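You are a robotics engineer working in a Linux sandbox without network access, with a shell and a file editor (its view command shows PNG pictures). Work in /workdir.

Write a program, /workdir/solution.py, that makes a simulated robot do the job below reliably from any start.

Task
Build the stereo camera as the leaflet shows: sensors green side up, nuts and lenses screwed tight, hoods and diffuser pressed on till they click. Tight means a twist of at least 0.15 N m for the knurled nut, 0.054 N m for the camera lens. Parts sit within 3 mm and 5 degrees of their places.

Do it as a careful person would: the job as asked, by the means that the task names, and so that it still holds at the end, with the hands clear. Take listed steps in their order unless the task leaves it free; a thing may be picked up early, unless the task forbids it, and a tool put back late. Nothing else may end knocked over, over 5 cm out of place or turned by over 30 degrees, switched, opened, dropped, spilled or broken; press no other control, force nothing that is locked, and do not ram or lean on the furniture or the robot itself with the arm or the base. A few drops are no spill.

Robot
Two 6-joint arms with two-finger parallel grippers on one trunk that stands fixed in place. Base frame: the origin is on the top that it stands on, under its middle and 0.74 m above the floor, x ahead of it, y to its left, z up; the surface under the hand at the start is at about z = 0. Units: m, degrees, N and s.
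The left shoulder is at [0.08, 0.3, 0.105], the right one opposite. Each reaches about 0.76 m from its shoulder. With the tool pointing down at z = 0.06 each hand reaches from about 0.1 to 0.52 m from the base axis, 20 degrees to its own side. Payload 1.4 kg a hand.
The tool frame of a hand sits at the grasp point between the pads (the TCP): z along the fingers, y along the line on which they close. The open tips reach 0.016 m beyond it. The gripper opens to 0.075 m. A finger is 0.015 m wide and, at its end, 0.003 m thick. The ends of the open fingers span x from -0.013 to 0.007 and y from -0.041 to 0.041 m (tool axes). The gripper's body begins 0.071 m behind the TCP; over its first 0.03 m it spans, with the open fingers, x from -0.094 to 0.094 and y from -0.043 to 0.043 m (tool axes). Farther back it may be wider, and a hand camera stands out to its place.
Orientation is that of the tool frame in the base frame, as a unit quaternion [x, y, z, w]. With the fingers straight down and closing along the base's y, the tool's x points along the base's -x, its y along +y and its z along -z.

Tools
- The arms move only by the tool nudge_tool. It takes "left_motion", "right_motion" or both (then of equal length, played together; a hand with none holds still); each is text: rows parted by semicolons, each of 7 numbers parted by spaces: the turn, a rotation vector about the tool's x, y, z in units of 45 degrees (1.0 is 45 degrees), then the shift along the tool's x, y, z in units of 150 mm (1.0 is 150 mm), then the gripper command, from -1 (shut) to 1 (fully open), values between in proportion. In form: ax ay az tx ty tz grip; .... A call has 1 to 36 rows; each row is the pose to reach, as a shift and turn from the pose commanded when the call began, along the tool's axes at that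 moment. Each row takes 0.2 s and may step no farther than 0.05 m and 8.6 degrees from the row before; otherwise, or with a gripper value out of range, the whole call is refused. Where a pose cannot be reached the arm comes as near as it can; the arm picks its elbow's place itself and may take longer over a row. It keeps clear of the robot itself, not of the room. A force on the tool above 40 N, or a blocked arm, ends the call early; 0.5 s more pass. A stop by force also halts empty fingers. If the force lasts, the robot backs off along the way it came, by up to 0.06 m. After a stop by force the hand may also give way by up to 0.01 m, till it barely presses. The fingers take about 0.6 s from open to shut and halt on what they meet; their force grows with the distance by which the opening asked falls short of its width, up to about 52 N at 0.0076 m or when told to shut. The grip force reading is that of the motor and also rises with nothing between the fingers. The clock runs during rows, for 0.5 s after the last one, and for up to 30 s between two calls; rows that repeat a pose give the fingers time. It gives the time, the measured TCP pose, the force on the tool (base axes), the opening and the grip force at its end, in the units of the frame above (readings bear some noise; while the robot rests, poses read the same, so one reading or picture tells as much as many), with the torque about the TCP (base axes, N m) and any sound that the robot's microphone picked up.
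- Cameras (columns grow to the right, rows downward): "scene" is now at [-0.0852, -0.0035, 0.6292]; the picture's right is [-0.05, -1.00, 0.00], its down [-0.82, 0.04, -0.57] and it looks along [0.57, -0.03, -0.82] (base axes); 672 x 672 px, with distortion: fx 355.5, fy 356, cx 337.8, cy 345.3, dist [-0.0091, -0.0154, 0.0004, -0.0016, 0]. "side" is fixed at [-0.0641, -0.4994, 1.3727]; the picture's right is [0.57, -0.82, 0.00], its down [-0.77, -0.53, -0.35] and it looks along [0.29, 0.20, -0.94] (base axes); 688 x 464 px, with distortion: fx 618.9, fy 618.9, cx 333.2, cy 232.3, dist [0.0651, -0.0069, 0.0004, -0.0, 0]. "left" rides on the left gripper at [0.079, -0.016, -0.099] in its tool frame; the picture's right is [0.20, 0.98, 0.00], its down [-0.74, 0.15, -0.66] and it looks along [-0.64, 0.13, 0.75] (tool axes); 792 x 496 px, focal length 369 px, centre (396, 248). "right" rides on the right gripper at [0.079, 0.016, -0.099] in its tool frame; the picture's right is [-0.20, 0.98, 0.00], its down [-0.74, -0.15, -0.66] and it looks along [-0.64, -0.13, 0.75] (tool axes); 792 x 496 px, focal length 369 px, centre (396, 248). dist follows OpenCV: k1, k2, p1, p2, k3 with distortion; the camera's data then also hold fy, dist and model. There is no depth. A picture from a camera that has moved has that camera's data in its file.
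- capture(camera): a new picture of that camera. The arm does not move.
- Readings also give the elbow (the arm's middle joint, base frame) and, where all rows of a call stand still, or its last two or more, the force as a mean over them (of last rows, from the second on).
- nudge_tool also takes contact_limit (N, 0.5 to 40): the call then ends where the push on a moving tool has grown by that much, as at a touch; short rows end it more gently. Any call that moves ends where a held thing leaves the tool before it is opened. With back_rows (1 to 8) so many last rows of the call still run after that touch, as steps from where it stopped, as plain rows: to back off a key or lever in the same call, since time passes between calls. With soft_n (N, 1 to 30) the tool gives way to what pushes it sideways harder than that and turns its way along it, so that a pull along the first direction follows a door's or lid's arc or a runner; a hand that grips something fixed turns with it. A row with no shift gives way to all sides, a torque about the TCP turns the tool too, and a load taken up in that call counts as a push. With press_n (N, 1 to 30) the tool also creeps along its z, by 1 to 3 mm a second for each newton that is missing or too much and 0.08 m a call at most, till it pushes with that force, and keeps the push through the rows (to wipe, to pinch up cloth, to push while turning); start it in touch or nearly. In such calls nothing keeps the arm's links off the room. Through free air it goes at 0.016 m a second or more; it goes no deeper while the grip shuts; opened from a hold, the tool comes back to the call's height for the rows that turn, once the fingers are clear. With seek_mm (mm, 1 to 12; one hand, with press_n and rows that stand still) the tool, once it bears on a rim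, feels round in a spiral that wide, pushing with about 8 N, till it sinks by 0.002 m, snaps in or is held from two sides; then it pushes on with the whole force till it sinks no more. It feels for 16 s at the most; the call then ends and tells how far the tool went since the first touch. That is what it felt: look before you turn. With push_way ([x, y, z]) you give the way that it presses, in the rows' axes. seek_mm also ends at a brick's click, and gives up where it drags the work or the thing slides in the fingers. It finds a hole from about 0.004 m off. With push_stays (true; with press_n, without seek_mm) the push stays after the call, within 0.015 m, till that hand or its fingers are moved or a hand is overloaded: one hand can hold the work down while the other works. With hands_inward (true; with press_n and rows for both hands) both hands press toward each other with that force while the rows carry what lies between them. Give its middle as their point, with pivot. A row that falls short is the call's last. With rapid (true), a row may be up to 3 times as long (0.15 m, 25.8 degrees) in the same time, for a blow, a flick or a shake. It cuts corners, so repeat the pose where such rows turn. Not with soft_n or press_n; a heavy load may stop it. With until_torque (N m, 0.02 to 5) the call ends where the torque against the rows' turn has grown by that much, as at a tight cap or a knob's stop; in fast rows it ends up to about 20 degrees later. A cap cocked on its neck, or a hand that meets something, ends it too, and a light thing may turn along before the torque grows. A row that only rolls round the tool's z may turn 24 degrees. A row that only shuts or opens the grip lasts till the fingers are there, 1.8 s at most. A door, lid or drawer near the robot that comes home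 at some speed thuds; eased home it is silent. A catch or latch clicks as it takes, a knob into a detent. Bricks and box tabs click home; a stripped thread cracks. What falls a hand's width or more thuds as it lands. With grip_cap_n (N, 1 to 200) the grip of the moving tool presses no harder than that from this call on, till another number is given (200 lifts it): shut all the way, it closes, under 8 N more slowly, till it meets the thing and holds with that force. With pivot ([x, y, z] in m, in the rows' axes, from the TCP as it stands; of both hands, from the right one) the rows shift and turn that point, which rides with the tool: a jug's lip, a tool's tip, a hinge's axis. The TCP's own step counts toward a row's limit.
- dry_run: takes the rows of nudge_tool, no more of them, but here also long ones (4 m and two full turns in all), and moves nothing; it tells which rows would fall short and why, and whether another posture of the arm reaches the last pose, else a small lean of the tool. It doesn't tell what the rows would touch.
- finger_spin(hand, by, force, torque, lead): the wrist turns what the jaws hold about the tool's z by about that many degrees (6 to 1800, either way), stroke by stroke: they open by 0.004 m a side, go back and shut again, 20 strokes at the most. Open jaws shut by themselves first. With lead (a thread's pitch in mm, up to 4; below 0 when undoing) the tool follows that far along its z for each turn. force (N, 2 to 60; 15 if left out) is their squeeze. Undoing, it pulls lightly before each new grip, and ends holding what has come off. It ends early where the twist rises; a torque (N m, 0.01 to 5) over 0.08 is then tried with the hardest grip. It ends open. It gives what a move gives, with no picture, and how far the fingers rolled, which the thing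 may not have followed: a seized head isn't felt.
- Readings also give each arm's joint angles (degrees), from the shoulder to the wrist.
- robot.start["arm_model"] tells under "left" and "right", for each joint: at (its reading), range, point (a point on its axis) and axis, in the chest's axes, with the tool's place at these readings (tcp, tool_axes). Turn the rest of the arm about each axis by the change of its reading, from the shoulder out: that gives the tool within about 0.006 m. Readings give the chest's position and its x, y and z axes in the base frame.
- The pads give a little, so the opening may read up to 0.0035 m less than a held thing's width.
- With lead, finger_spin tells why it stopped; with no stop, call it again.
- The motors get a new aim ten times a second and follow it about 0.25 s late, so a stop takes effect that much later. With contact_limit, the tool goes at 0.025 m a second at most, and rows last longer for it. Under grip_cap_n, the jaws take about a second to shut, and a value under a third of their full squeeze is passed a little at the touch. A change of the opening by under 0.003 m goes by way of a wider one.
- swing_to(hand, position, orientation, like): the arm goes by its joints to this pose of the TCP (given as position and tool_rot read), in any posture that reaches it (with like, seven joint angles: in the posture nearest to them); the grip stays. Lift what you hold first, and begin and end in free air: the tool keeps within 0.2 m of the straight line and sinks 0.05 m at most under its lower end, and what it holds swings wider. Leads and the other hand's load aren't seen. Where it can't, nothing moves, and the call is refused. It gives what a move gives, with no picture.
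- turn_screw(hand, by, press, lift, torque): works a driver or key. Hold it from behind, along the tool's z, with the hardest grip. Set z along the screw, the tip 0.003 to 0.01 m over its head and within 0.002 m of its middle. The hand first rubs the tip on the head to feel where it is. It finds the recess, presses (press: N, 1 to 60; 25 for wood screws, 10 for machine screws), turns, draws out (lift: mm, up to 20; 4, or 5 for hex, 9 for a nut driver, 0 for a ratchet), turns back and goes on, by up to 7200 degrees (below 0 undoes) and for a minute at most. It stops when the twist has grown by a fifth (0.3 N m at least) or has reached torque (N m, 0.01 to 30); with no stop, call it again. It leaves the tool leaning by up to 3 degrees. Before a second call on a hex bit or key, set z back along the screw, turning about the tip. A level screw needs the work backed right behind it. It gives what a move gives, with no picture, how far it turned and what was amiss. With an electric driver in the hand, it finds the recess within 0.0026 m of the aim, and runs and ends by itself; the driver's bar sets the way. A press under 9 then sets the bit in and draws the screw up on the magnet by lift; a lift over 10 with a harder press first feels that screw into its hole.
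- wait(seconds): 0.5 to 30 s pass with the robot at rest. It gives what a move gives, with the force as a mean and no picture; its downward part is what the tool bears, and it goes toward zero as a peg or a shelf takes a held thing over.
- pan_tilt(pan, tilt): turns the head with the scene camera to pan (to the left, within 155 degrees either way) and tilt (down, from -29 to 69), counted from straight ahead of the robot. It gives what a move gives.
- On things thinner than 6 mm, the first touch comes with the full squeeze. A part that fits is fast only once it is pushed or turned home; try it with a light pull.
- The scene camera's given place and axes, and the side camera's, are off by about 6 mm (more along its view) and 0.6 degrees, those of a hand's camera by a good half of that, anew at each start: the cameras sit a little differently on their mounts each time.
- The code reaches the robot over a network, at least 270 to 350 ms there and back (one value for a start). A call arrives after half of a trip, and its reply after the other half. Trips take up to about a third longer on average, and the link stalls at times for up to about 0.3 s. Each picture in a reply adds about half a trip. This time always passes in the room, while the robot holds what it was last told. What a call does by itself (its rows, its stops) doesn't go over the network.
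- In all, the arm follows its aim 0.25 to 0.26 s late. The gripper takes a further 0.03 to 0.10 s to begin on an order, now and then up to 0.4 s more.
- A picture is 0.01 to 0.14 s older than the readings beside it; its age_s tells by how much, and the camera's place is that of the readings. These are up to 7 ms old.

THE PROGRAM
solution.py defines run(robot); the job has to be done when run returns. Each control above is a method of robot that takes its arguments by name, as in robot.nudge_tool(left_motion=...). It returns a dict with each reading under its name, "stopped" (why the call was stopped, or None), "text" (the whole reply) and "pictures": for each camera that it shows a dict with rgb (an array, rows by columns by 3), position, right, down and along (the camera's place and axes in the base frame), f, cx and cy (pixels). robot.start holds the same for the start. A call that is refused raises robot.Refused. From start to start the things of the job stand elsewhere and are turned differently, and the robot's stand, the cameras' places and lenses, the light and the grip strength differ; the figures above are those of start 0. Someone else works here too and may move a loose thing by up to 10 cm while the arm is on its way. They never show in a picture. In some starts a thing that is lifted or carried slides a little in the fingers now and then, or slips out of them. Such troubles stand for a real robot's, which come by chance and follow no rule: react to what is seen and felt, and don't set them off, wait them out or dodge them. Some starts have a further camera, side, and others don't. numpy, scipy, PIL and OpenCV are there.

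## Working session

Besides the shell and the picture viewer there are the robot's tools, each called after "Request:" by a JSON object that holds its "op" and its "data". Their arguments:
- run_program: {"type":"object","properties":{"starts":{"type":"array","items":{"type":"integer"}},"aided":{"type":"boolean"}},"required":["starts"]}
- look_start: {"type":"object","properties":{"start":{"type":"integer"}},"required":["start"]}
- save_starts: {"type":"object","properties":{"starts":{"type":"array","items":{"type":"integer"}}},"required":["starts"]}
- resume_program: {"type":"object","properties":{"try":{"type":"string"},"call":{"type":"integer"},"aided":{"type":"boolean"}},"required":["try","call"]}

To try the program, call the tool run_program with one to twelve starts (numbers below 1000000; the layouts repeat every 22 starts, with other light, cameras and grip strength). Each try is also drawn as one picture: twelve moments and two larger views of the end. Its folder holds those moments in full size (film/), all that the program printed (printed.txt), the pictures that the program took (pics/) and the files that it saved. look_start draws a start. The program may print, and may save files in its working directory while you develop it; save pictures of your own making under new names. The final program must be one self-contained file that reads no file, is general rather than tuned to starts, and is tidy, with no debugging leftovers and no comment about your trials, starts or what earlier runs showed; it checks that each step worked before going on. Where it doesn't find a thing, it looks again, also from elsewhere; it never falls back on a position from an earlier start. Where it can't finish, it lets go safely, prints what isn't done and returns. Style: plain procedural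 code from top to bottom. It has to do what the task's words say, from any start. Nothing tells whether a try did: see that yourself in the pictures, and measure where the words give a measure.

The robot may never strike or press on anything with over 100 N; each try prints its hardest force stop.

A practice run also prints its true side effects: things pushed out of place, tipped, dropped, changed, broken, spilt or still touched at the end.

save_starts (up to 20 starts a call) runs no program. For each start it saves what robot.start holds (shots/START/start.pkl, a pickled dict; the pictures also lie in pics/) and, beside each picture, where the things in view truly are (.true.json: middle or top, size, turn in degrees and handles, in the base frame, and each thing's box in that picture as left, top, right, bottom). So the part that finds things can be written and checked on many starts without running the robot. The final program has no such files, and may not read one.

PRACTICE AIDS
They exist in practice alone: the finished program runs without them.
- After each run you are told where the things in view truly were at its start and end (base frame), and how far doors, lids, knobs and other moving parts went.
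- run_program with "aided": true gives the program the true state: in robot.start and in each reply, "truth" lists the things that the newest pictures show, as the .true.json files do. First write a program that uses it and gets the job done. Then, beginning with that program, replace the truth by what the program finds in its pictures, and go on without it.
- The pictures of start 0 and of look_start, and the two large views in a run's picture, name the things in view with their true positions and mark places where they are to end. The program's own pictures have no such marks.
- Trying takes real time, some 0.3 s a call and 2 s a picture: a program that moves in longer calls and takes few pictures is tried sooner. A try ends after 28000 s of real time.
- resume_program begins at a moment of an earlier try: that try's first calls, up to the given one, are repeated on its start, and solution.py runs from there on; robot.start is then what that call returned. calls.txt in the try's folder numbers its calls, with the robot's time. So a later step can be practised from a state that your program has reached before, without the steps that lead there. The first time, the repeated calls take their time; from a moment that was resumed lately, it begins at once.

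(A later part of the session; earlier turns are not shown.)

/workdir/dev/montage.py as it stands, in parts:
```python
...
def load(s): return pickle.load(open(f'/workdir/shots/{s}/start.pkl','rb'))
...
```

```bash
cd /workdir; ls -R runs | head -70; cat runs/003_start13/calls.txt | cut -c1-200; head -c 1500 runs/003_start13/printed.txt; grep -E "^go|^left_pos|^left_tool|^time|^cap|stopp" runs/003_start13/printed.txt | cut -c1-90
```

```text
runs:
003_start13

runs/003_start13:
calls.txt
film
film.png
pics
printed.txt
solution.py

runs/003_start13/film:
00_0s.png
01_0s.png
02_5s.png
03_5s.png
04_12s.png
05_12s.png
06_19s.png
07_19s.png
08_19s.png
09_19s.png
10_20s.png
11_20s.png

runs/003_start13/pics:
000_left.json
000_left.png
000_right.json
000_right.png
000_scene.json
000_scene.png
000_side.json
000_side.png
003_left.json
003_left.png
006_left.json
006_left.png
008_left.json
008_left.png
010_left.json
010_left.png
013_left.json
013_left.png
016_left.json
016_left.png
019_left.json
019_left.png
020_scene.json
020_scene.png
1 1.1 s nudge_tool
2 3.3 s nudge_tool
3 3.6 s capture
4 5.1 s nudge_tool
5 5.4 s capture
6 7.3 s nudge_tool
7 7.6 s capture
8 9.6 s nudge_tool
9 9.9 s capture
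10 12.0 s nudge_tool
11 12.4 s capture
12 14.7 s nudge_tool
13 16.7 s nudge_tool
14 17.0 s capture
15 18.7 s nudge_tool
16 19.0 s capture
17 19.5 s capture
/workdir/runs/003_start13 ['.link', 'solution.py', 'printed.txt', 'pics'] 3.13.15 (main, Aug  5 2026, 12:25:43) [GCC 15.3.0] 2 solution.py
['Refused', 'start']
[{'name': 'camera back plate', 'centre': [0.376, 0.136, 0.027], 'size': [0.252, 0.056, 0.054], 'yaw': -93.0, 'tilt': 0, 'foot_top_z': [0.0, 0.054]}, {'name': 'sensor board', 'centre': [0.543, 0.423, 0.004], 'size': [0.04, 0.036, 0.008], 'yaw': 53.0, 'tilt': 0, 'foot_top_z': [0.0, 0.008]}, {'name': 'light filter', 'centre': [0.329, 0.385, 0.016], 'size': [0.04, 0.024, 0.004], 'yaw': -68.0, 'tilt': 0, 'foot_top_z': [0.014, 0.018]}, {'name': 'lens holder', 'centre': [0.244, 0.306, 0.012], 'size': [0.04, 0.021, 0.024], 'yaw': -14.0, 'tilt': 0, 'foot_top_z': [0.0, 0.024]}, {'name': 'brass spacer', 'centre': [0.469, 0.31, 0.015], 'size': [0.016, 0.016, 0.029], 'yaw': 29.0, 'tilt': 0, 'foot_top_z': [0.0, 0.029]}, {'name': 'light filter', 'centre': [0.356, 0.316, 0.016], 'size': [0.04, 0.024, 0.004], 'yaw': -68.0, 'tilt': 0, 'foot_top_z': [0.014, 0.018]}, {'name': 'lens holder', 'centre': [0.31, 0.518, 0.012], 'size': [0.04, 0.021, 0.024], 'yaw': -32.0, 'tilt': 0, 'foot_top_z': [0.0, 0.024]}, {'name': 'brass spacer', 'centre': [0.49, -0.074, 0.015], 'size': [0.016, 0.016, 0.029], 'yaw': 149.0, 'tilt': 0, 'foot_top_z': [0.0, 0.029]}, {'name': 'blue projector', 'centre': [0.495, 0.258, 0.023], 'size': [0.034, 0.034, 0.046], 'yaw': 61.0, 'tilt': 0, 'foot_top_z': [0.0, 0.046]}, {'name': 'orange front plate', 'centre': [0.276, 0.13go left [0.36 0.25 0.25] real 0.61 [] ['stopped', 'text', 'time', 'left_position', 'left_t
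time: 1.1
left_position: [0.3836, 0.2835, 0.1528]
left_tool_rot: [0.0, 1.0, -0.002, -0.01]
go left [0.45 0.25 0.33] real 1.18 [] ['stopped', 'text', 'time', 'left_position', 'left_t
time: 3.3
left_position: [0.4752, 0.2825, 0.2333]
left_tool_rot: [-0.003, 0.928, -0.004, 0.373]
cap 1.1 taken ['stopped', 'text', 'taken', 'truth', 'pictures']
go left [0.52 0.25 0.33] real 0.79 [] ['stopped', 'text', 'time', 'left_position', 'left_t
time: 5.1
left_position: [0.5447, 0.2814, 0.234]
left_tool_rot: [-0.003, 0.926, -0.003, 0.379]
cap 1.41 taken ['stopped', 'text', 'taken', 'truth', 'pictures']
go left [0.52 0.1  0.33] real 1.01 [] ['stopped', 'text', 'time', 'left_position', 'left_t
time: 7.3
left_position: [0.5465, 0.1347, 0.2345]
left_tool_rot: [-0.001, 0.926, -0.004, 0.378]
cap 0.86 taken ['stopped', 'text', 'taken', 'truth', 'pictures']
go left [0.47 0.08 0.22] real 0.94 [] ['stopped', 'text', 'time', 'left_position', 'left_t
time: 9.6
left_position: [0.4957, 0.1127, 0.1218]
left_tool_rot: [0.002, 0.927, -0.001, 0.374]
cap 1.01 taken ['stopped', 'text', 'taken', 'truth', 'pictures']
go left [0.47 0.25 0.22] real 1.11 [] ['stopped', 'text', 'time', 'left_position', 'left_t
time: 12.0
left_position: [0.4937, 0.2821, 0.1229]
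left_tool_rot: [-0.001, 0.927, 0.0, 0.376]
cap 1.34 taken ['stopped', 'text', 'taken', 'truth', 'pictures']
go left [0.36 0.25 0.2 ] real 1.18 [] ['stopped', 'text', 'time', 'left_position', 'left_t
time: 14.7
left_position: [0.3826, 0.2824, 0.1061]
left_tool_rot: [0.002, 1.0, 0.002, -0.004]
go left [0.42 0.13 0.1 ] real 1.1 [] ['stopped', 'text', 'time', 'left_position', 'left_to
time: 16.7
left_position: [0.4392, 0.1721, 0.0166]
left_tool_rot: [0.001, 1.0, 0.005, -0.008]
cap 1.04 taken ['stopped', 'text', 'taken', 'truth', 'pictures']
go left [0.33 0.13 0.07] real 1.04 [] ['stopped', 'text', 'time', 'left_position', 'left_t
time: 18.7
left_position: [0.4282, 0.1705, 0.0128]
left_tool_rot: [-0.002, 0.989, 0.006, 0.148]
cap 1.53 taken ['stopped', 'text', 'taken', 'truth', 'pictures']
cap 1.23 taken ['stopped', 'text', 'taken', 'truth', 'pictures']
```

View /workdir/runs/003_start13/film.png

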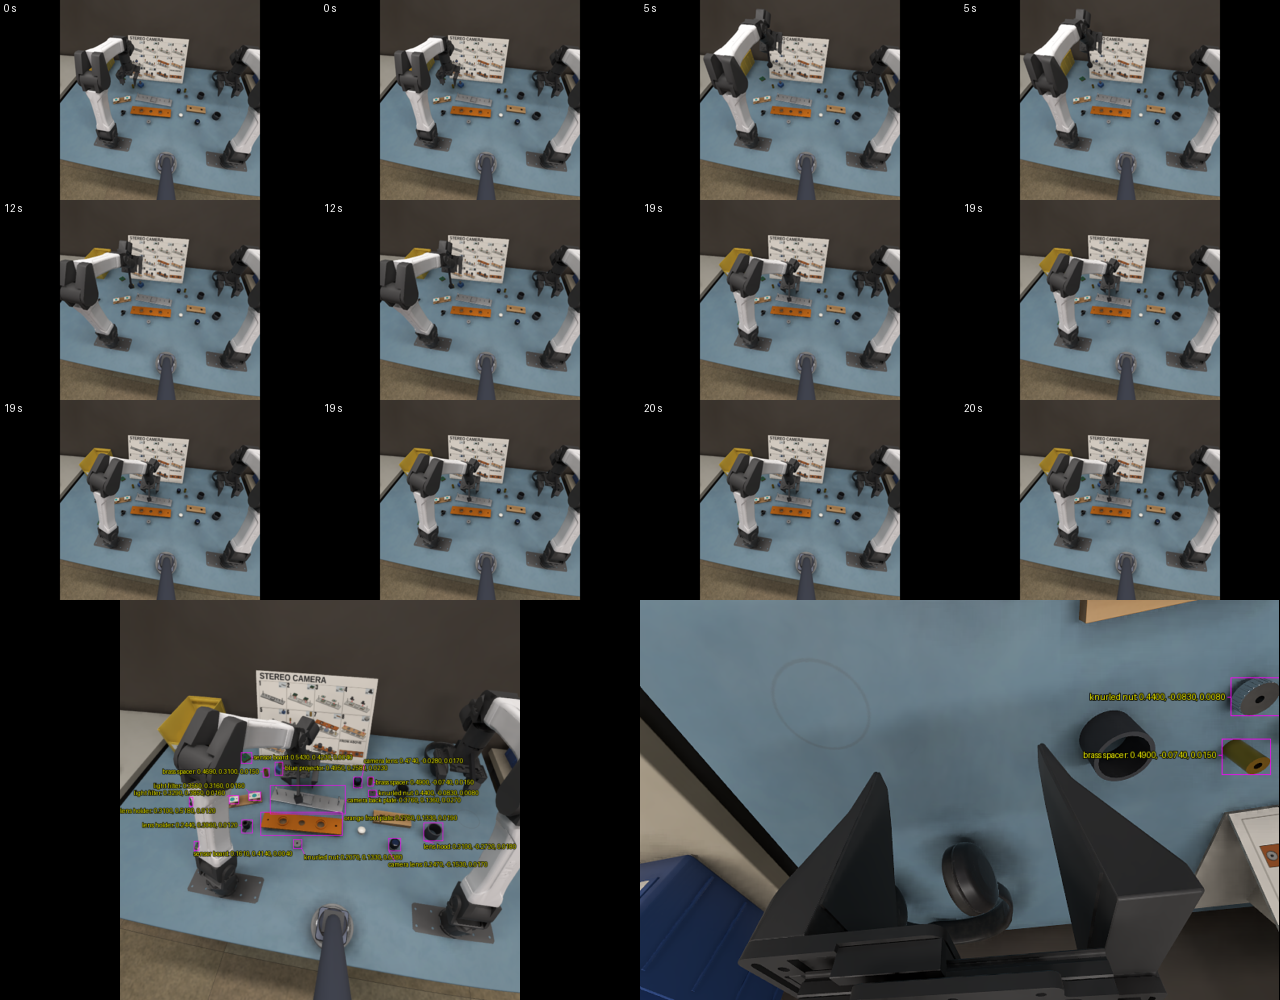

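```bash
cd /workdir; sed -n 4,28p runs/003_start13/printed.txt | cut -c1-700; python3 - <<'E'
import cv2,numpy as np
ims=[cv2.imread(f'/workdir/runs/003_start13/pics/{k}_left.png')[::-1,::-1] for k in ('003','006','008','010','013','016')]
cv2.imwrite('/workdir/view/a.png',np.vstack([np.hstack(ims[i:i+2]) for i in (0,2,4)]))
E
```

```text
go left [0.36 0.25 0.25] real 0.61 [] ['stopped', 'text', 'time', 'left_position', 'left_tool_rot', 'left_ft_force', 'left_wrist_torque', 'left_opening', 'left_grip_force', 'left_joint angles', 'left_elbow', 'left hand out of reach, approached as far as the arm can', 'right_position', 'right_tool_rot', 'right_ft_force', 'right_wrist_torque', 'right_opening', 'right_grip_force', 'right_joint angles', 'right_elbow', "left joints allow a turn about the tool's z of", 'chest position', 'chest axes', 'head pan, tilt', 'truth', 'pictures']
time: 1.1
left_position: [0.3836, 0.2835, 0.1528]
left_tool_rot: [0.0, 1.0, -0.002, -0.01]
left_ft_force: [-0.3, 1.0, -0.1]
left_wrist_torque: [-0.01, -0.03, -0.01]
left_opening: 0.0751
left_grip_force: 0.1
left_joint angles: [2.4, 23.3, 0.0, 70.2, 87.6, 89.7, 2.4]
left_elbow: [0.1841, 0.2951, 0.3472]
left hand out of reach, approached as far as the arm can: row 2 (row 2: joint 4 at its end (1 is at the shoulder); short by 0.016 m and 0.0 degrees)
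right_position: [0.3964, -0.2963, 0.1216]
right_tool_rot: [0.0, 1.0, 0.003, -0.014]
right_ft_force: [0.0, -0.3, -0.4]
right_wrist_torque: [0.01, 0.04, -0.02]
right_opening: 0.0751
right_grip_force: 0.1
right_joint angles: [0.4, 26.0, 0.0, 73.6, 82.0, 89.7, 0.4]
right_elbow: [0.196, -0.2989, 0.3421]
left joints allow a turn about the tool's z of: [120.0, -120.0]
chest position: [0.0002, -0.0, 0.1051]
chest axes: [[1.0, 0.0, 0.0], [0.0, 1.0, 0.0], [0.0, 0.0, 1.0]]
head pan, tilt: [9.2, 54.7]
go left [0.45 0.25 0.33] real 1.18 [] ['stopped', 'text', 'time', 'left_position', 'left_tool_rot', 'left_ft_force', 'left_wrist_torque', 'left_opening', 'left_grip_force', 'left_joint angles', 'left_elbow', 'right_position', 'right_tool_rot', 'right_ft_force', 'right_wrist_torque', 'right_opening', 'right_grip_force', 'right_joint angles', 'right_elbow', "left joints allow a turn about the tool's z of", 'chest position', 'chest axes', 'head pan, tilt', 'truth', 'pictures']
time: 3.3
```

View /workdir/view/a.png

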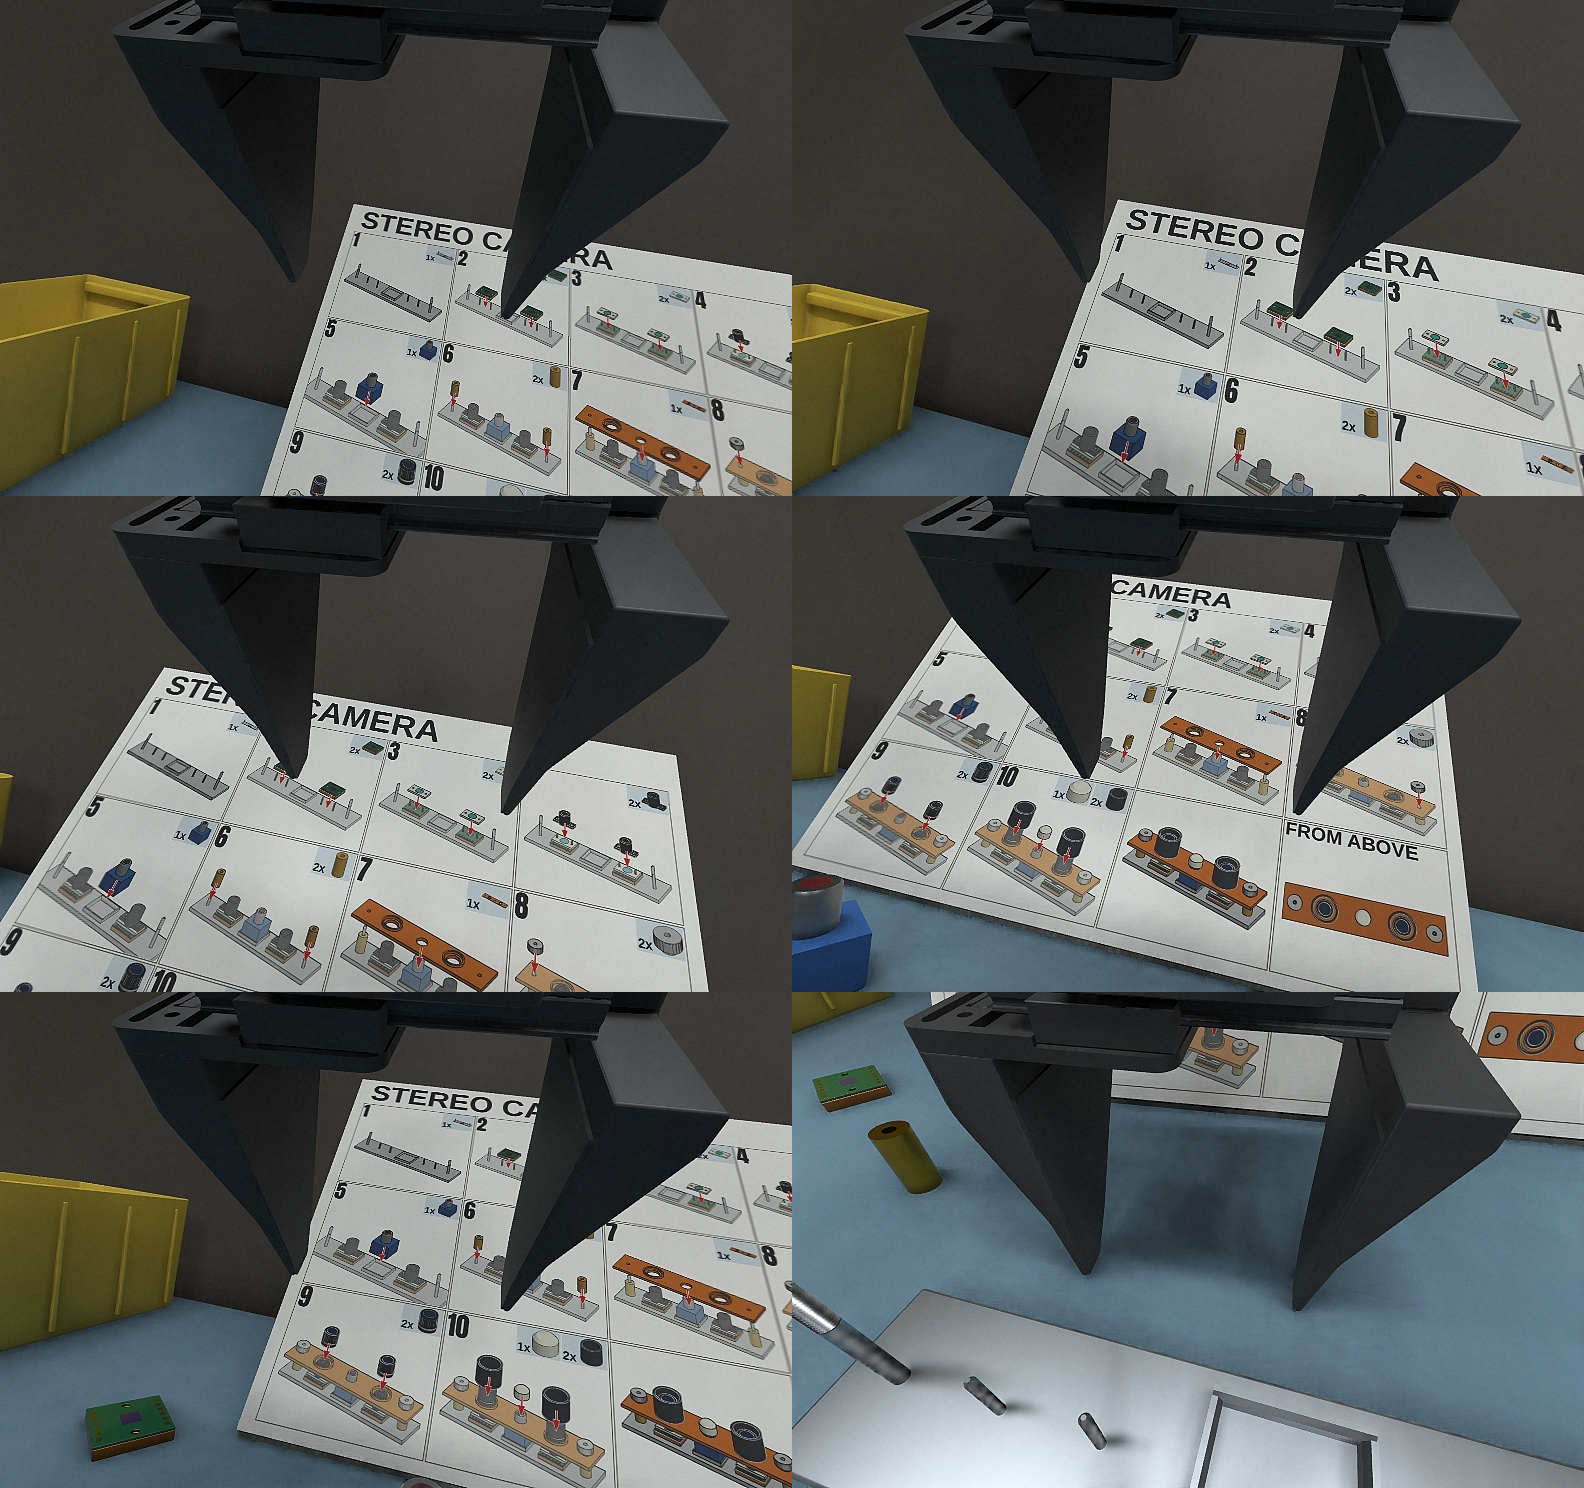

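```bash
cd /workdir; cat > dev/kin.py <<'E'
import numpy as np, pickle
from scipy.spatial.transform import Rotation as Rot
def model(start,h):
    m=start['arm_model'][h]; idx=[0,1,3,4,5,6]
    ax=np.array(m['axis'])[idx]; ax/=np.linalg.norm(ax,axis=1)[:,None]
    T=np.eye(4); T[:3,:3]=Rot.from_matrix(np.array(m['tool_axes']).T).as_matrix(); T[:3,3]=m['tcp']
    return dict(at=np.radians(np.array(m['at'])[idx]),pt=np.array(m['point'])[idx],ax=ax,T=T,rng=np.radians(np.array(m['range'])[idx]))
def fk(m,q,all=False):
    T=np.eye(4); T[2,3]=0.105; P=[];A=[]
    for i in range(6):
        P.append(T[:3,:3]@m['pt'][i]+T[:3,3]); A.append(T[:3,:3]@m['ax'][i])
        R=Rot.from_rotvec(m['ax'][i]*(q[i]-m['at'][i])).as_matrix()
        S=np.eye(4); S[:3,:3]=R; S[:3,3]=m['pt'][i]-R@m['pt'][i]
        T=T@S
    T=T@m['T']
    return (T,np.array(P),np.array(A)) if all else T
if __name__=='__main__':
    np.set_printoptions(precision=4,suppress=True,linewidth=150)
    for s in (0,1,13,14):
        d=pickle.load(open(f'/workdir/shots/{s}/start.pkl','rb'))
        for h in('left','right'):
            m=model(d,h)
            T,P,A=fk(m,np.radians([0,0,90,90,90,0]),True)
            print(s,h,T[:3,3],T[:3,:3].ravel()); 
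            if s<2: print(P.ravel(),A.ravel())
            c=d['pictures'][h]; R=Rot.from_quat(d[h+'_tool_rot']).as_matrix()
            print('  cam',R.T@(c['position']-d[h+'_position']),R.T@c['right'],R.T@c['along'],c['f'],c['cx'],c['cy'],c.get('dist'))
    for s in range(40):
        d=pickle.load(open(f'/workdir/shots/{s}/start.pkl','rb'))
        print(s,[(k,c['rgb'].shape[:2],c['f'],c['cx'],c['cy'],'dist' in c) for k,c in d['pictures'].items()],d['pictures']['scene']['position']) if s%4==0 else 0
E
python3 dev/kin.py
```

```text
0 left [0.281  0.3    0.1887] [-1.     -0.      0.     -0.      1.     -0.0001 -0.     -0.0001 -1.    ]
[0.06   0.3    0.0641 0.08   0.3    0.105  0.08   0.2999 0.369  0.325  0.3    0.4291 0.3644 0.3    0.355  0.325  0.3    0.3198] [ 0.      0.     -1.     -0.      1.      0.     -0.      1.     -0.     -0.      1.     -0.      1.      0.     -0.     -0.      0.0001  1.    ]
  cam [ 0.0792 -0.0162 -0.0996] [0.2031 0.9791 0.0011] [-0.6437  0.1327  0.7537] 369.3 396.0 248.0 None
0 right [ 0.281  -0.3     0.1887] [-1.      0.     -0.0001  0.      1.     -0.      0.0001 -0.     -1.    ]
[ 0.06   -0.3     0.0641  0.08   -0.2999  0.105   0.08   -0.2999  0.3691  0.3249 -0.3     0.429   0.3644 -0.3     0.355   0.3249 -0.3     0.3198] [ 0.      0.      1.     -0.      1.      0.     -0.      1.     -0.     -0.      1.     -0.     -1.     -0.      0.0001 -0.0001 -0.     -1.    ]
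  cam [ 0.0794  0.0161 -0.0995] [-0.2024  0.9793  0.0015] [-0.6437 -0.1342  0.7534] 369.3 396.0 248.0 None
1 left [0.281  0.3    0.1887] [-1.     -0.0001 -0.0001 -0.0001  1.      0.      0.0001  0.     -1.    ]
[0.06   0.3    0.0641 0.08   0.3    0.105  0.08   0.2999 0.3691 0.325  0.3    0.429  0.3645 0.3    0.355  0.325  0.3    0.3197] [ 0.      0.     -1.     -0.      1.      0.     -0.      1.      0.     -0.      1.      0.      1.      0.0001 -0.0001  0.0001 -0.0001  1.    ]
  cam [ 0.079  -0.0169 -0.0993] [0.2027 0.9793 0.0021] [-0.6438  0.1316  0.7539] 369.3 396.0 248.0 None
1 right [ 0.281  -0.3     0.1888] [-1.  0.  0.  0.  1. -0. -0. -0. -1.]
[ 0.06   -0.3     0.0641  0.08   -0.3     0.105   0.08   -0.2999  0.3691  0.325  -0.3     0.429   0.3645 -0.3     0.3551  0.3249 -0.3     0.3198] [ 0.      0.      1.      0.0001  1.      0.      0.0001  1.      0.      0.0001  1.      0.     -1.      0.0001 -0.     -0.     -0.0001 -1.    ]
  cam [ 0.0788  0.0165 -0.0992] [-0.2035  0.9791  0.0027] [-0.6437 -0.1358  0.7532] 369.3 396.0 248.0 None
13 left [0.281  0.3    0.1888] [-1.      0.0001  0.0001  0.0001  1.     -0.     -0.0001 -0.     -1.    ]
  cam [ 0.0785 -0.0166 -0.0993] [ 0.2028  0.9793 -0.0013] [-0.6423  0.1341  0.7546] 369.3 396.0 248.0 None
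13 right [ 0.281  -0.3     0.1887] [-1.  0. -0.  0.  1.  0.  0.  0. -1.]
  cam [ 0.0781  0.0168 -0.0994] [-0.2034  0.9791  0.0017] [-0.6432 -0.1349  0.7537] 369.3 396.0 248.0 None
14 left [0.281  0.3    0.1887] [-1.      0.     -0.0002  0.      1.      0.0001  0.0002  0.0001 -1.    ]
  cam [ 0.0795 -0.0166 -0.0996] [0.202  0.9793 0.0007] [-0.6428  0.132   0.7546] 369.3 396.0 248.0 None
14 right [ 0.281  -0.3     0.1888] [-1.      0.0002 -0.      0.0002  1.     -0.      0.     -0.     -1.    ]
  cam [ 0.0795  0.0157 -0.0994] [-0.2042  0.979   0.0018] [-0.6432 -0.1355  0.7536] 369.3 396.0 248.0 None
0 [('scene', (672, 672), 355.5, 337.8, 345.3, True), ('right', (496, 792), 369.3, 396.0, 248.0, False), ('left', (496, 792), 369.3, 396.0, 248.0, False), ('side', (464, 688), 618.9, 333.2, 232.3, True)] [-0.0852 -0.0035  0.6292]
4 [('scene', (672, 672), 362.0, 337.8, 345.3, True), ('right', (496, 792), 369.3, 396.0, 248.0, False), ('left', (496, 792), 369.3, 396.0, 248.0, False), ('side', (464, 688), 534.3, 333.2, 232.3, True)] [-0.0888 -0.015   0.6268]
8 [('scene', (672, 672), 335.7, 337.8, 345.3, True), ('right', (496, 792), 369.3, 396.0, 248.0, False), ('left', (496, 792), 369.3, 396.0, 248.0, False), ('side', (464, 688), 618.9, 333.2, 232.3, True)] [-0.0926 -0.0026  0.6214]
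12 [('scene', (672, 672), 356.9, 337.8, 345.3, True), ('right', (496, 792), 369.3, 396.0, 248.0, False), ('left', (496, 792), 369.3, 396.0, 248.0, False), ('side', (464, 688), 501.7, 333.2, 232.3, True)] [-0.0864 -0.0154  0.6295]
16 [('scene', (672, 672), 361.7, 337.8, 345.3, True), ('right', (496, 792), 369.3, 396.0, 248.0, False), ('left', (496, 792), 369.3, 396.0, 248.0, False), ('side', (464, 688), 467.2, 333.2, 232.3, True)] [-0.0937  0.0342  0.6289]
20 [('scene', (672, 672), 333.9, 337.8, 345.3, True), ('right', (496, 792), 369.3, 396.0, 248.0, False), ('left', (496, 792), 369.3, 396.0, 248.0, False), ('side', (464, 688), 618.9, 333.2, 232.3, True)] [-0.0992 -0.0276  0.6209]
24 [('scene', (672, 672), 336.2, 337.8, 345.3, True), ('right', (496, 792), 369.3, 396.0, 248.0, False), ('left', (496, 792), 369.3, 396.0, 248.0, False), ('side', (464, 688), 493.6, 333.2, 232.3, True)] [-0.0936  0.0283  0.6262]
28 [('scene', (672, 672), 338.5, 337.8, 345.3, True), ('right', (496, 792), 369.3, 396.0, 248.0, False), ('left', (496, 792), 369.3, 396.0, 248.0, False), ('side', (464, 688), 614.7, 333.2, 232.3, True)] [-0.0894 -0.0185  0.6269]
32 [('scene', (672, 672), 348.6, 337.8, 345.3, True), ('right', (496, 792), 369.3, 396.0, 248.0, False), ('left', (496, 792), 369.3, 396.0, 248.0, False), ('side', (464, 688), 595.6, 333.2, 232.3, True)] [-0.0909 -0.0316  0.6305]
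36 [('scene', (672, 672), 375.1, 337.8, 345.3, True), ('right', (496, 792), 369.3, 396.0, 248.0, False), ('left', (496, 792), 369.3, 396.0, 248.0, False), ('side', (464, 688), 435.7, 333.2, 232.3, True)] [-0.0882  0.0109  0.6266]
```

```bash
cd /workdir; cat > dev/lib0.py <<'E'
import numpy as np, pickle, time
from scipy.spatial.transform import Rotation as Rot
np.set_printoptions(precision=4,suppress=True,linewidth=170)
SIDE={'left':1,'right':-1}
R0=np.diag([-1.,1,-1])
def rx(a): c,s=np.cos(a),np.sin(a); return np.array([[1,0,0],[0,c,-s],[0,s,c]])
def ry(a): c,s=np.cos(a),np.sin(a); return np.array([[c,0,s],[0,1,0],[-s,0,c]])
def rz(a): c,s=np.cos(a),np.sin(a); return np.array([[c,-s,0],[s,c,0],[0,0,1]])
def T_(R,p):
    T=np.eye(4); T[:3,:3]=R; T[:3,3]=p; return T
def inv(T): return T_(T[:3,:3].T,-T[:3,:3].T@T[:3,3])
L1=0.264; FA=np.array([0.245,0,0.06]); L2=np.linalg.norm(FA); A2=np.arctan2(.06,.245)
DROP=0.074; TOOL=np.array([0.044,0,0.1663])
# internal joints: yaw, q2, q3-90, q4-90, roll about +x, spin about +z
def fk(h,q,all=False):
    b=np.array([0.06,0.3*SIDE[h],0.105]); R1=rz(q[0]); s=b+R1@[0.02,0,0]
    R2=R1@ry(q[1]); e=s+R2@[0,0,L1]; R3=R2@ry(q[2]); w=e+R3@FA; R4=R3@ry(q[3]); W=w+R4@[0,0,-DROP]
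    R5=R4@rx(q[4]); R=R5@rz(q[5])@R0
    T=T_(R,W+R@TOOL)
    if all: return T,np.array([b,s,e,w,W,W]),np.array([[0,0,1],R1[:,1],R1[:,1],R1[:,1],R4[:,0],R5[:,2]])
    return T
def ik(h,T):
    R=T[:3,:3]; W=T[:3,3]-R@TOOL; b=np.array([0.06,0.3*SIDE[h],0.105]); d=W-b
    q1=np.arctan2(d[1],d[0]); M=rz(-q1)@R@R0
    phi=np.arctan2(M[0,2],M[2,2]); q5=-np.arcsin(M[1,2]); q6=np.arctan2(M[1,0],M[1,1])
    x=np.hypot(d[0],d[1])-0.02+DROP*np.sin(phi); z=d[2]+DROP*np.cos(phi); D=np.hypot(x,z)
    if D>=L1+L2: return None
    a=np.arccos((L1**2+D*D-L2**2)/(2*L1*D)); q2=np.arctan2(x,z)-a
    ex,ez=L1*np.sin(q2),L1*np.cos(q2); f=A2-np.arctan2(z-ez,x-ex)
    return np.array([q1,q2,f-q2,phi-f,q5,q6])
def jac(h,q):
    T,P,A=fk(h,q,True); return np.vstack([np.cross(A,T[:3,3]-P).T,A.T])
def read_T(r,h): return T_(Rot.from_quat(r[h+'_tool_rot']).as_matrix(),r[h+'_position'])
def read_q(r,h):
    j=r[h+'_joint angles']; s=SIDE[h]
    return np.radians([-s*j[0],j[1],j[3]-90,j[4]-90,s*(j[5]-90),s*j[6]])
def down(p,yaw=0,pitch=0): return T_(rz(np.radians(yaw))@ry(-np.radians(pitch))@R0,p)
class Arm:
    def __init__(s,robot,h):
        s.robot=robot; s.h=h; s.r=robot.start; s.cmd=read_T(s.r,h); s.grip=1; s.log=[]
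    def note(s,kind,r):
        s.r=r
        extra={k:v for k,v in r.items() if k not in s.robot.start and 'allow a turn' not in k and k!='truth'}
        s.log.append(dict(kind=kind,cmd=s.cmd.copy(),r={k:v for k,v in r.items() if k not in('pictures','text')}))
        if r['stopped'] or extra: print('  !!',kind,r['stopped'],extra)
    def swing(s,T):
        r=s.robot.swing_to(hand=s.h,position=list(T[:3,3]),orientation=list(Rot.from_matrix(T[:3,:3]).as_quat()))
        s.cmd=T.copy(); s.note('swing',r); return r
    def rows(s,Ts,grip=None,**kw):
        if grip is not None: s.grip=grip
        I=inv(s.cmd); out=[]
        for T in Ts:
            D=I@T; out.append(' '.join(f'{v:.6f}' for v in [*Rot.from_matrix(D[:3,:3]).as_rotvec(degrees=True)/45,*D[:3,3]/.15,s.grip]))
        r=s.robot.nudge_tool(**{s.h+'_motion':';'.join(out)},**kw)
        s.cmd=Ts[-1].copy(); s.note('nudge',r); return r
    def go(s,T,step=0.03,hold=0,n=None,**kw):
        q0=ik(s.h,s.cmd); q1=ik(s.h,T)
        if n is None: n=int(max(1,np.ceil(np.linalg.norm(T[:3,3]-s.cmd[:3,3])/step),np.ceil(np.degrees(Rot.from_matrix(s.cmd[:3,:3].T@T[:3,:3]).magnitude())/6.5)))
        w=Rot.from_matrix(s.cmd[:3,:3].T@T[:3,:3]).as_rotvec()
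        Ts=[T_(s.cmd[:3,:3]@Rot.from_rotvec(w*k/n).as_matrix(),s.cmd[:3,3]+(T[:3,3]-s.cmd[:3,3])*k/n) for k in range(1,n+1)]
        return s.rows(Ts+[T]*hold,**kw)
    def err(s): return np.degrees(ik(s.h,read_T(s.r,s.h))-ik(s.h,s.cmd))
    def show(s,tag=''):
        h=s.h; r=s.r
        print(f"{tag:10s} t{r['time']:.1f} dq",np.round(s.err(),2),'dp',np.round((np.array(r[h+'_position'])-s.cmd[:3,3])*1000,1),'F',r[h+'_ft_force'],r[h+'_wrist_torque'])
    def cap(s,cam=None):
        r=s.robot.capture(camera=cam or s.h); c=r['pictures'][cam or s.h]
        s.log.append(dict(kind='cap',cam=cam or s.h,pic=c,truth=r.get('truth'),r={k:v for k,v in s.r.items() if k not in('pictures','text')},cmd=s.cmd.copy())); return c
E
cat > solution.py <<'E'
import sys; sys.path.insert(0,'/workdir/dev')
from lib0 import *
def run(robot):
    a=Arm(robot,'left')
    print(np.degrees(read_q(a.r,'left')),np.degrees(ik('left',a.cmd)))
    a.rows([a.cmd]); a.show('hold')
    T=down([0.33,0.2,0.11]); a.swing(T); a.show('swing'); print(a.r['text'])
    a.note('wait',robot.wait(seconds=1)); a.show('wait')
    a.rows([a.cmd]); a.show('hold')
    q=ik('left',T)
    for j in range(6):
        for d in (0.3,0.6,0.9,1.2,2,4,3.7,3.4,3.1,2.8,2,0):
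            qq=q.copy(); qq[j]+=np.radians(d)
            a.go(fk('left',qq)); a.show(f'j{j} {d}')
    a.note('wait',robot.wait(seconds=3)); a.show('wait')
    rng=np.random.default_rng(0)
    for i in range(25):
        T=down([rng.uniform(.2,.4),rng.uniform(.05,.4),rng.uniform(.085,.11)],rng.uniform(-70,40))
        a.go(T,step=0.025); a.show('rand')
        if i%5==0:
            a.note('wait',robot.wait(seconds=1)); a.show('wait')
    pickle.dump(a.log,open('log.pkl','wb'))
E
```

```text
(no output)
```

Request:
{"op": "run_program", "data": {"starts": [13,18]}}

```text
start 13: the program ran to its end; ended at 150 s after 107 calls; force stops 0; side effects: none; picture: runs/004_start13/film.png
truly, at the start (base frame, m): camera back plate middle [0.376, 0.136, 0.027], turned -93.0 degrees; sensor board middle [0.543, 0.423, 0.004], turned 53.0 degrees; light filter middle [0.329, 0.385, 0.016], turned -68.0 degrees; lens holder middle [0.244, 0.306, 0.012], turned -14.0 degrees; brass spacer middle [0.469, 0.31, 0.015], turned 29.0 degrees; light filter middle [0.356, 0.316, 0.016], turned -68.0 degrees; lens holder middle [0.31, 0.518, 0.012], turned -32.0 degrees; brass spacer middle [0.49, -0.074, 0.015], turned 149.0 degrees; blue projector middle [0.495, 0.258, 0.023], turned 61.0 degrees; orange front plate middle [0.276, 0.133, 0.019], turned -87.0 degrees; knurled nut middle [0.207, 0.133, 0.008], turned 87.0 degrees; camera lens middle [0.474, -0.028, 0.017], turned -144.0 degrees; lens hood middle [0.31, -0.272, 0.018], turned -125.0 degrees; knurled nut middle [0.44, -0.083, 0.008], turned 127.0 degrees; camera lens middle [0.247, -0.153, 0.017], turned -40.0 degrees; lens hood middle [0.457, -0.182, 0.018], turned 127.0 degrees
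truly, at the end (base frame, m): camera back plate middle [0.376, 0.136, 0.027], turned -93.0 degrees; sensor board middle [0.543, 0.423, 0.004], turned 53.0 degrees; light filter middle [0.329, 0.385, 0.016], turned -68.0 degrees; lens holder middle [0.244, 0.306, 0.012], turned -14.0 degrees; brass spacer middle [0.469, 0.31, 0.015], turned 29.0 degrees; sensor board middle [0.161, 0.414, 0.004], turned -90.0 degrees; light filter middle [0.356, 0.316, 0.016], turned -68.0 degrees; lens holder middle [0.31, 0.518, 0.012], turned -32.0 degrees; brass spacer middle [0.49, -0.074, 0.015], turned 149.0 degrees; blue projector middle [0.495, 0.258, 0.023], turned 61.0 degrees; orange front plate middle [0.276, 0.133, 0.019], turned -87.0 degrees; knurled nut middle [0.207, 0.133, 0.008], turned 87.0 degrees; camera lens middle [0.474, -0.028, 0.017], turned -144.0 degrees; lens hood middle [0.31, -0.272, 0.018], turned -125.0 degrees; knurled nut middle [0.44, -0.083, 0.008], turned 127.0 degrees; camera lens middle [0.247, -0.153, 0.017], turned -40.0 degrees
  0.    0.05] dp [-1.9 -1.4  0. ] F [-2.0, -0.6, -0.5] [-0.05, -0.02, 0.02]
rand       t113.4 dq [ 0.31 -0.4   0.27  0.22 -0.14 -0.47] dp [-1.1  2.3  1. ] F [-0.7, 0.7, -1.1] [-0.02, -0.03, -0.02]
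  !! wait None {'left_mean force': [-0.73, 0.56, -0.31], 'right_mean force': [0.17, 0.04, -0.09]}
wait       t115.2 dq [ 0.31 -0.38  0.24  0.2  -0.25 -0.47] dp [-1.1  1.9  1. ] F [-0.6, 0.1, -0.7] [-0.01, 0.0, -0.02]
rand       t117.8 dq [-0.13  0.15 -0.5   0.58  0.05  0.32] dp [ 0.1 -0.6  1.7] F [0.1, 0.2, -0.5] [-0.03, -0.02, 0.0]
rand       t120.0 dq [ 0.29  0.43 -0.45 -0.08 -0.05  0.21] dp [2.  0.7 0.6] F [0.3, -0.7, -0.1] [0.01, 0.0, 0.05]
rand       t123.4 dq [ 0.1  -0.86  1.18 -0.43  0.02  0.14] dp [-1.7  2.1  0.9] F [-1.8, 2.2, -0.4] [-0.01, 0.01, -0.04]
rand       t126.4 dq [-0.05  0.59 -0.68  0.18  0.06  0.22] dp [ 2.2 -0.2  0.6] F [-0.4, 0.0, -0.2] [-0.03, -0.01, 0.04]
rand       t129.0 dq [ 0.31 -0.33  0.25  0.06 -0.26 -0.57] dp [-0.5  1.8  0.7] F [-0.7, 1.0, -1.0] [0.0, -0.04, -0.02]
  !! wait None {'left_mean force': [-0.26, 0.5, -0.31], 'right_mean force': [0.05, -0.29, -0.01]}
wait       t130.8 dq [ 0.27 -0.25  0.16  0.13 -0.16 -0.18] dp [-0.4  1.5  0.7] F [-0.6, 0.7, 0.7] [-0.01, 0.0, -0.02]
rand       t133.0 dq [-0.45  0.45 -0.54  0.23  0.08  0.64] dp [ 1.7 -1.7  0.7] F [1.3, 0.1, -0.1] [0.02, -0.04, 0.01]
rand       t135.4 dq [ 0.29 -0.22  0.79 -0.59 -0.16 -0.23] dp [-0.2  1.6 -2.2] F [-0.7, 1.2, -0.2] [-0.08, -0.03, -0.02]
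rand       t138.6 dq [-0.04 -0.01  0.09  0.17 -0.    0.08] dp [-1.1 -0.5 -0.2] F [-0.9, -1.1, 0.2] [0.01, 0.02, 0.01]
rand       t139.8 dq [-0.28 -0.34  0.57 -0.17  0.15 -0.36] dp [-1.3 -1.1 -0.6] F [-1.3, -0.2, -1.0] [0.0, -0.02, 0.02]
rand       t142.2 dq [ 0.21 -0.16  0.39 -0.09 -0.29 -0.43] dp [-1.3  0.8 -0.6] F [-0.9, 0.2, -0.8] [0.0, -0.01, -0.03]
  !! wait None {'left_mean force': [-0.67, 0.4, -0.44], 'right_mean force': [-0.02, -0.05, 0.05]}
wait       t143.9 dq [ 0.19 -0.26  0.5  -0.21 -0.25 -0.41] dp [-1.3  0.8 -0.6] F [0.0, 0.3, -0.3] [0.0, 0.03, 0.01]
rand       t145.7 dq [-0.1   0.23  0.11 -0.67  0.06  0.2 ] dp [ 2.4 -0.1 -1.7] F [1.1, 0.1, 0.5] [0.02, 0.0, 0.04]
rand       t147.1 dq [-0.12  0.19 -0.07 -0.33  0.15 -0.46] dp [ 1.4  0.6 -0.5] F [1.0, 0.3, 0.6] [0.01, 0.01, -0.03]
rand       t148.6 dq [-0.28 -0.03  0.12 -0.33  0.21  0.27] dp [ 1.   0.  -0.6] F [1.0, 0.9, 1.4] [-0.03, -0.01, 0.0]
rand       t150.0 dq [-0.51 -0.18  0.33  0.26  0.24  0.67] dp [-1.7 -2.5 -0.4] F [-0.2, -0.1, -0.3] [-0.02, 0.04, -0.01]

start 18: the program ran to its end; ended at 161 s after 107 calls; force stops 0; side effects: none; picture: runs/004_start18/film.png
truly, at the start (base frame, m): camera back plate middle [0.335, 0.114, 0.027], turned -90.0 degrees; sensor board middle [0.51, 0.379, 0.004], turned -65.0 degrees; light filter middle [0.431, 0.418, 0.016], turned -118.0 degrees; lens holder middle [0.438, 0.522, 0.012], turned 93.0 degrees; brass spacer middle [0.105, 0.12, 0.015], turned 105.0 degrees; sensor board middle [0.433, 0.095, 0.004], turned -73.0 degrees; light filter middle [0.396, 0.353, 0.016], turned -118.0 degrees; lens holder middle [0.279, 0.271, 0.012], turned 8.0 degrees; brass spacer middle [0.145, -0.003, 0.015], turned -102.0 degrees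; blue projector middle [0.41, 0.246, 0.023], turned -33.0 degrees; orange front plate middle [0.253, 0.111, 0.019], turned -92.0 degrees; knurled nut middle [0.27, -0.167, 0.008], turned -113.0 degrees; camera lens middle [0.463, 0.004, 0.017], turned 5.0 degrees; lens hood middle [0.466, -0.24, 0.018], turned 44.0 degrees; knurled nut middle [0.117, -0.066, 0.008], turned -125.0 degrees; camera lens middle [0.283, -0.23, 0.017], turned 15.0 degrees
truly, at the end (base frame, m): camera back plate middle [0.335, 0.114, 0.027], turned -90.0 degrees; sensor board middle [0.51, 0.379, 0.004], turned -65.0 degrees; light filter middle [0.431, 0.418, 0.016], turned -118.0 degrees; lens holder middle [0.438, 0.522, 0.012], turned 93.0 degrees; brass spacer middle [0.105, 0.12, 0.015], turned 105.0 degrees; sensor board middle [0.433, 0.095, 0.004], turned -73.0 degrees; light filter middle [0.396, 0.353, 0.016], turned -118.0 degrees; lens holder middle [0.279, 0.271, 0.012], turned 8.0 degrees; brass spacer middle [0.145, -0.003, 0.015], turned -102.0 degrees; blue projector middle [0.41, 0.246, 0.023], turned -33.0 degrees; orange front plate middle [0.253, 0.111, 0.019], turned -92.0 degrees; knurled nut middle [0.27, -0.167, 0.008], turned -113.0 degrees; camera lens middle [0.463, 0.004, 0.017], turned 5.0 degrees; lens hood middle [0.466, -0.24, 0.018], turned 44.0 degrees; knurled nut middle [0.117, -0.066, 0.008], turned -125.0 degrees; camera lens middle [0.283, -0.23, 0.017], turned 15.0 degrees
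0.33  0.55 -0.52  0.12  0.17] dp [-0.2 -0.9 -1.1] F [-1.6, -0.7, -1.0] [0.02, 0.03, 0.0]
rand       t122.5 dq [ 0.4   0.07  0.18 -0.19 -0.25 -0.31] dp [ 0.7  1.3 -1.2] F [-0.3, 0.9, -0.4] [-0.03, 0.01, -0.03]
  !! wait None {'left_mean force': [-0.65, 0.26, -0.23], 'right_mean force': [0.04, 0.18, -0.14]}
wait       t124.4 dq [ 0.4   0.11  0.13 -0.2  -0.36 -0.34] dp [ 0.8  0.9 -1.2] F [0.1, 1.7, -0.3] [-0.01, 0.02, -0.01]
rand       t127.1 dq [-0.46 -0.14  0.09 -0.03  0.33  0.42] dp [-0.  -1.2  0.2] F [0.6, 0.1, 0.3] [-0.02, -0.01, 0.01]
rand       t129.6 dq [ 0.12  0.24 -0.52  0.07 -0.1   0.37] dp [ 1.7 -0.   1.4] F [-1.3, 0.8, -0.4] [0.0, -0.04, -0.01]
rand       t133.1 dq [ 0.02 -0.65  1.07 -0.66 -0.07 -0.04] dp [-1.   0.7 -0.2] F [-1.6, 1.6, -1.0] [0.02, -0.02, 0.0]
rand       t136.2 dq [ 0.12  0.26  0.33 -0.44  0.21  0.05] dp [ 0.1  1.1 -2.3] F [2.3, 0.6, 0.4] [0.0, -0.03, 0.05]
rand       t138.9 dq [ 0.83 -0.62  0.63 -0.02 -0.26 -0.86] dp [-0.   4.8  0.6] F [-0.6, 0.9, -1.9] [-0.02, -0.01, -0.03]
  !! wait None {'left_mean force': [-0.39, 0.51, -0.11], 'right_mean force': [-0.08, 0.04, -0.38]}
wait       t140.8 dq [ 0.72 -0.6   0.53 -0.05 -0.2  -0.75] dp [0.2 4.1 0.8] F [-0.8, 0.3, 0.5] [0.02, -0.02, -0.01]
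rand       t143.1 dq [-0.22  0.53 -0.   -0.64  0.03  0.19] dp [ 2.6 -0.7 -2.1] F [0.5, -0.3, -0.9] [0.02, -0.01, 0.04]
rand       t145.6 dq [ 0.08 -0.31  0.98 -0.7  -0.16 -0.13] dp [-1.3  1.  -2.6] F [-1.8, 2.0, -0.8] [0.0, -0.04, -0.03]
rand       t148.8 dq [ 0.05 -0.36  0.49  0.12 -0.   -0.  ] dp [-2.8 -0.5 -0.4] F [-0.5, -1.4, -1.0] [0.01, 0.0, 0.01]
rand       t150.1 dq [-0.24 -0.9   1.09 -0.29  0.21 -0.4 ] dp [-3.2 -1.2 -0.1] F [-1.7, -0.8, 0.2] [0.02, -0.01, -0.01]
rand       t152.6 dq [ 0.4  -0.58  0.4   0.1  -0.22 -0.4 ] dp [-1.8  2.1  1.5] F [1.0, 0.4, 0.2] [0.02, 0.03, -0.02]
  !! wait None {'left_mean force': [-0.36, 0.37, -0.09], 'right_mean force': [-0.02, 0.02, 0.05]}
wait       t154.5 dq [ 0.42 -0.58  0.43  0.08 -0.22 -0.41] dp [-1.8  2.2  1.4] F [-0.3, 0.9, -0.2] [0.02, 0.0, 0.02]
rand       t156.5 dq [-0.22  0.2  -0.65  0.25  0.15  0.1 ] dp [ 2.  -0.3  1.8] F [1.1, 0.0, 0.7] [0.0, -0.04, 0.02]
rand       t157.9 dq [-0.36  0.45 -0.52 -0.24  0.17 -0.12] dp [3.2 0.  0.6] F [1.0, 0.4, -0.4] [-0.01, 0.0, 0.01]
rand       t159.5 dq [-0.03  0.12 -0.19 -0.18  0.21  0.27] dp [1.4 0.9 0.3] F [0.6, 0.4, 1.0] [0.04, -0.01, 0.0]
rand       t161.0 dq [ 0.11 -0.28  0.15  0.32  0.17  0.16] dp [-2.2 -0.2  0.6] F [0.8, -0.5, 0.1] [0.03, 0.0, 0.04]
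```

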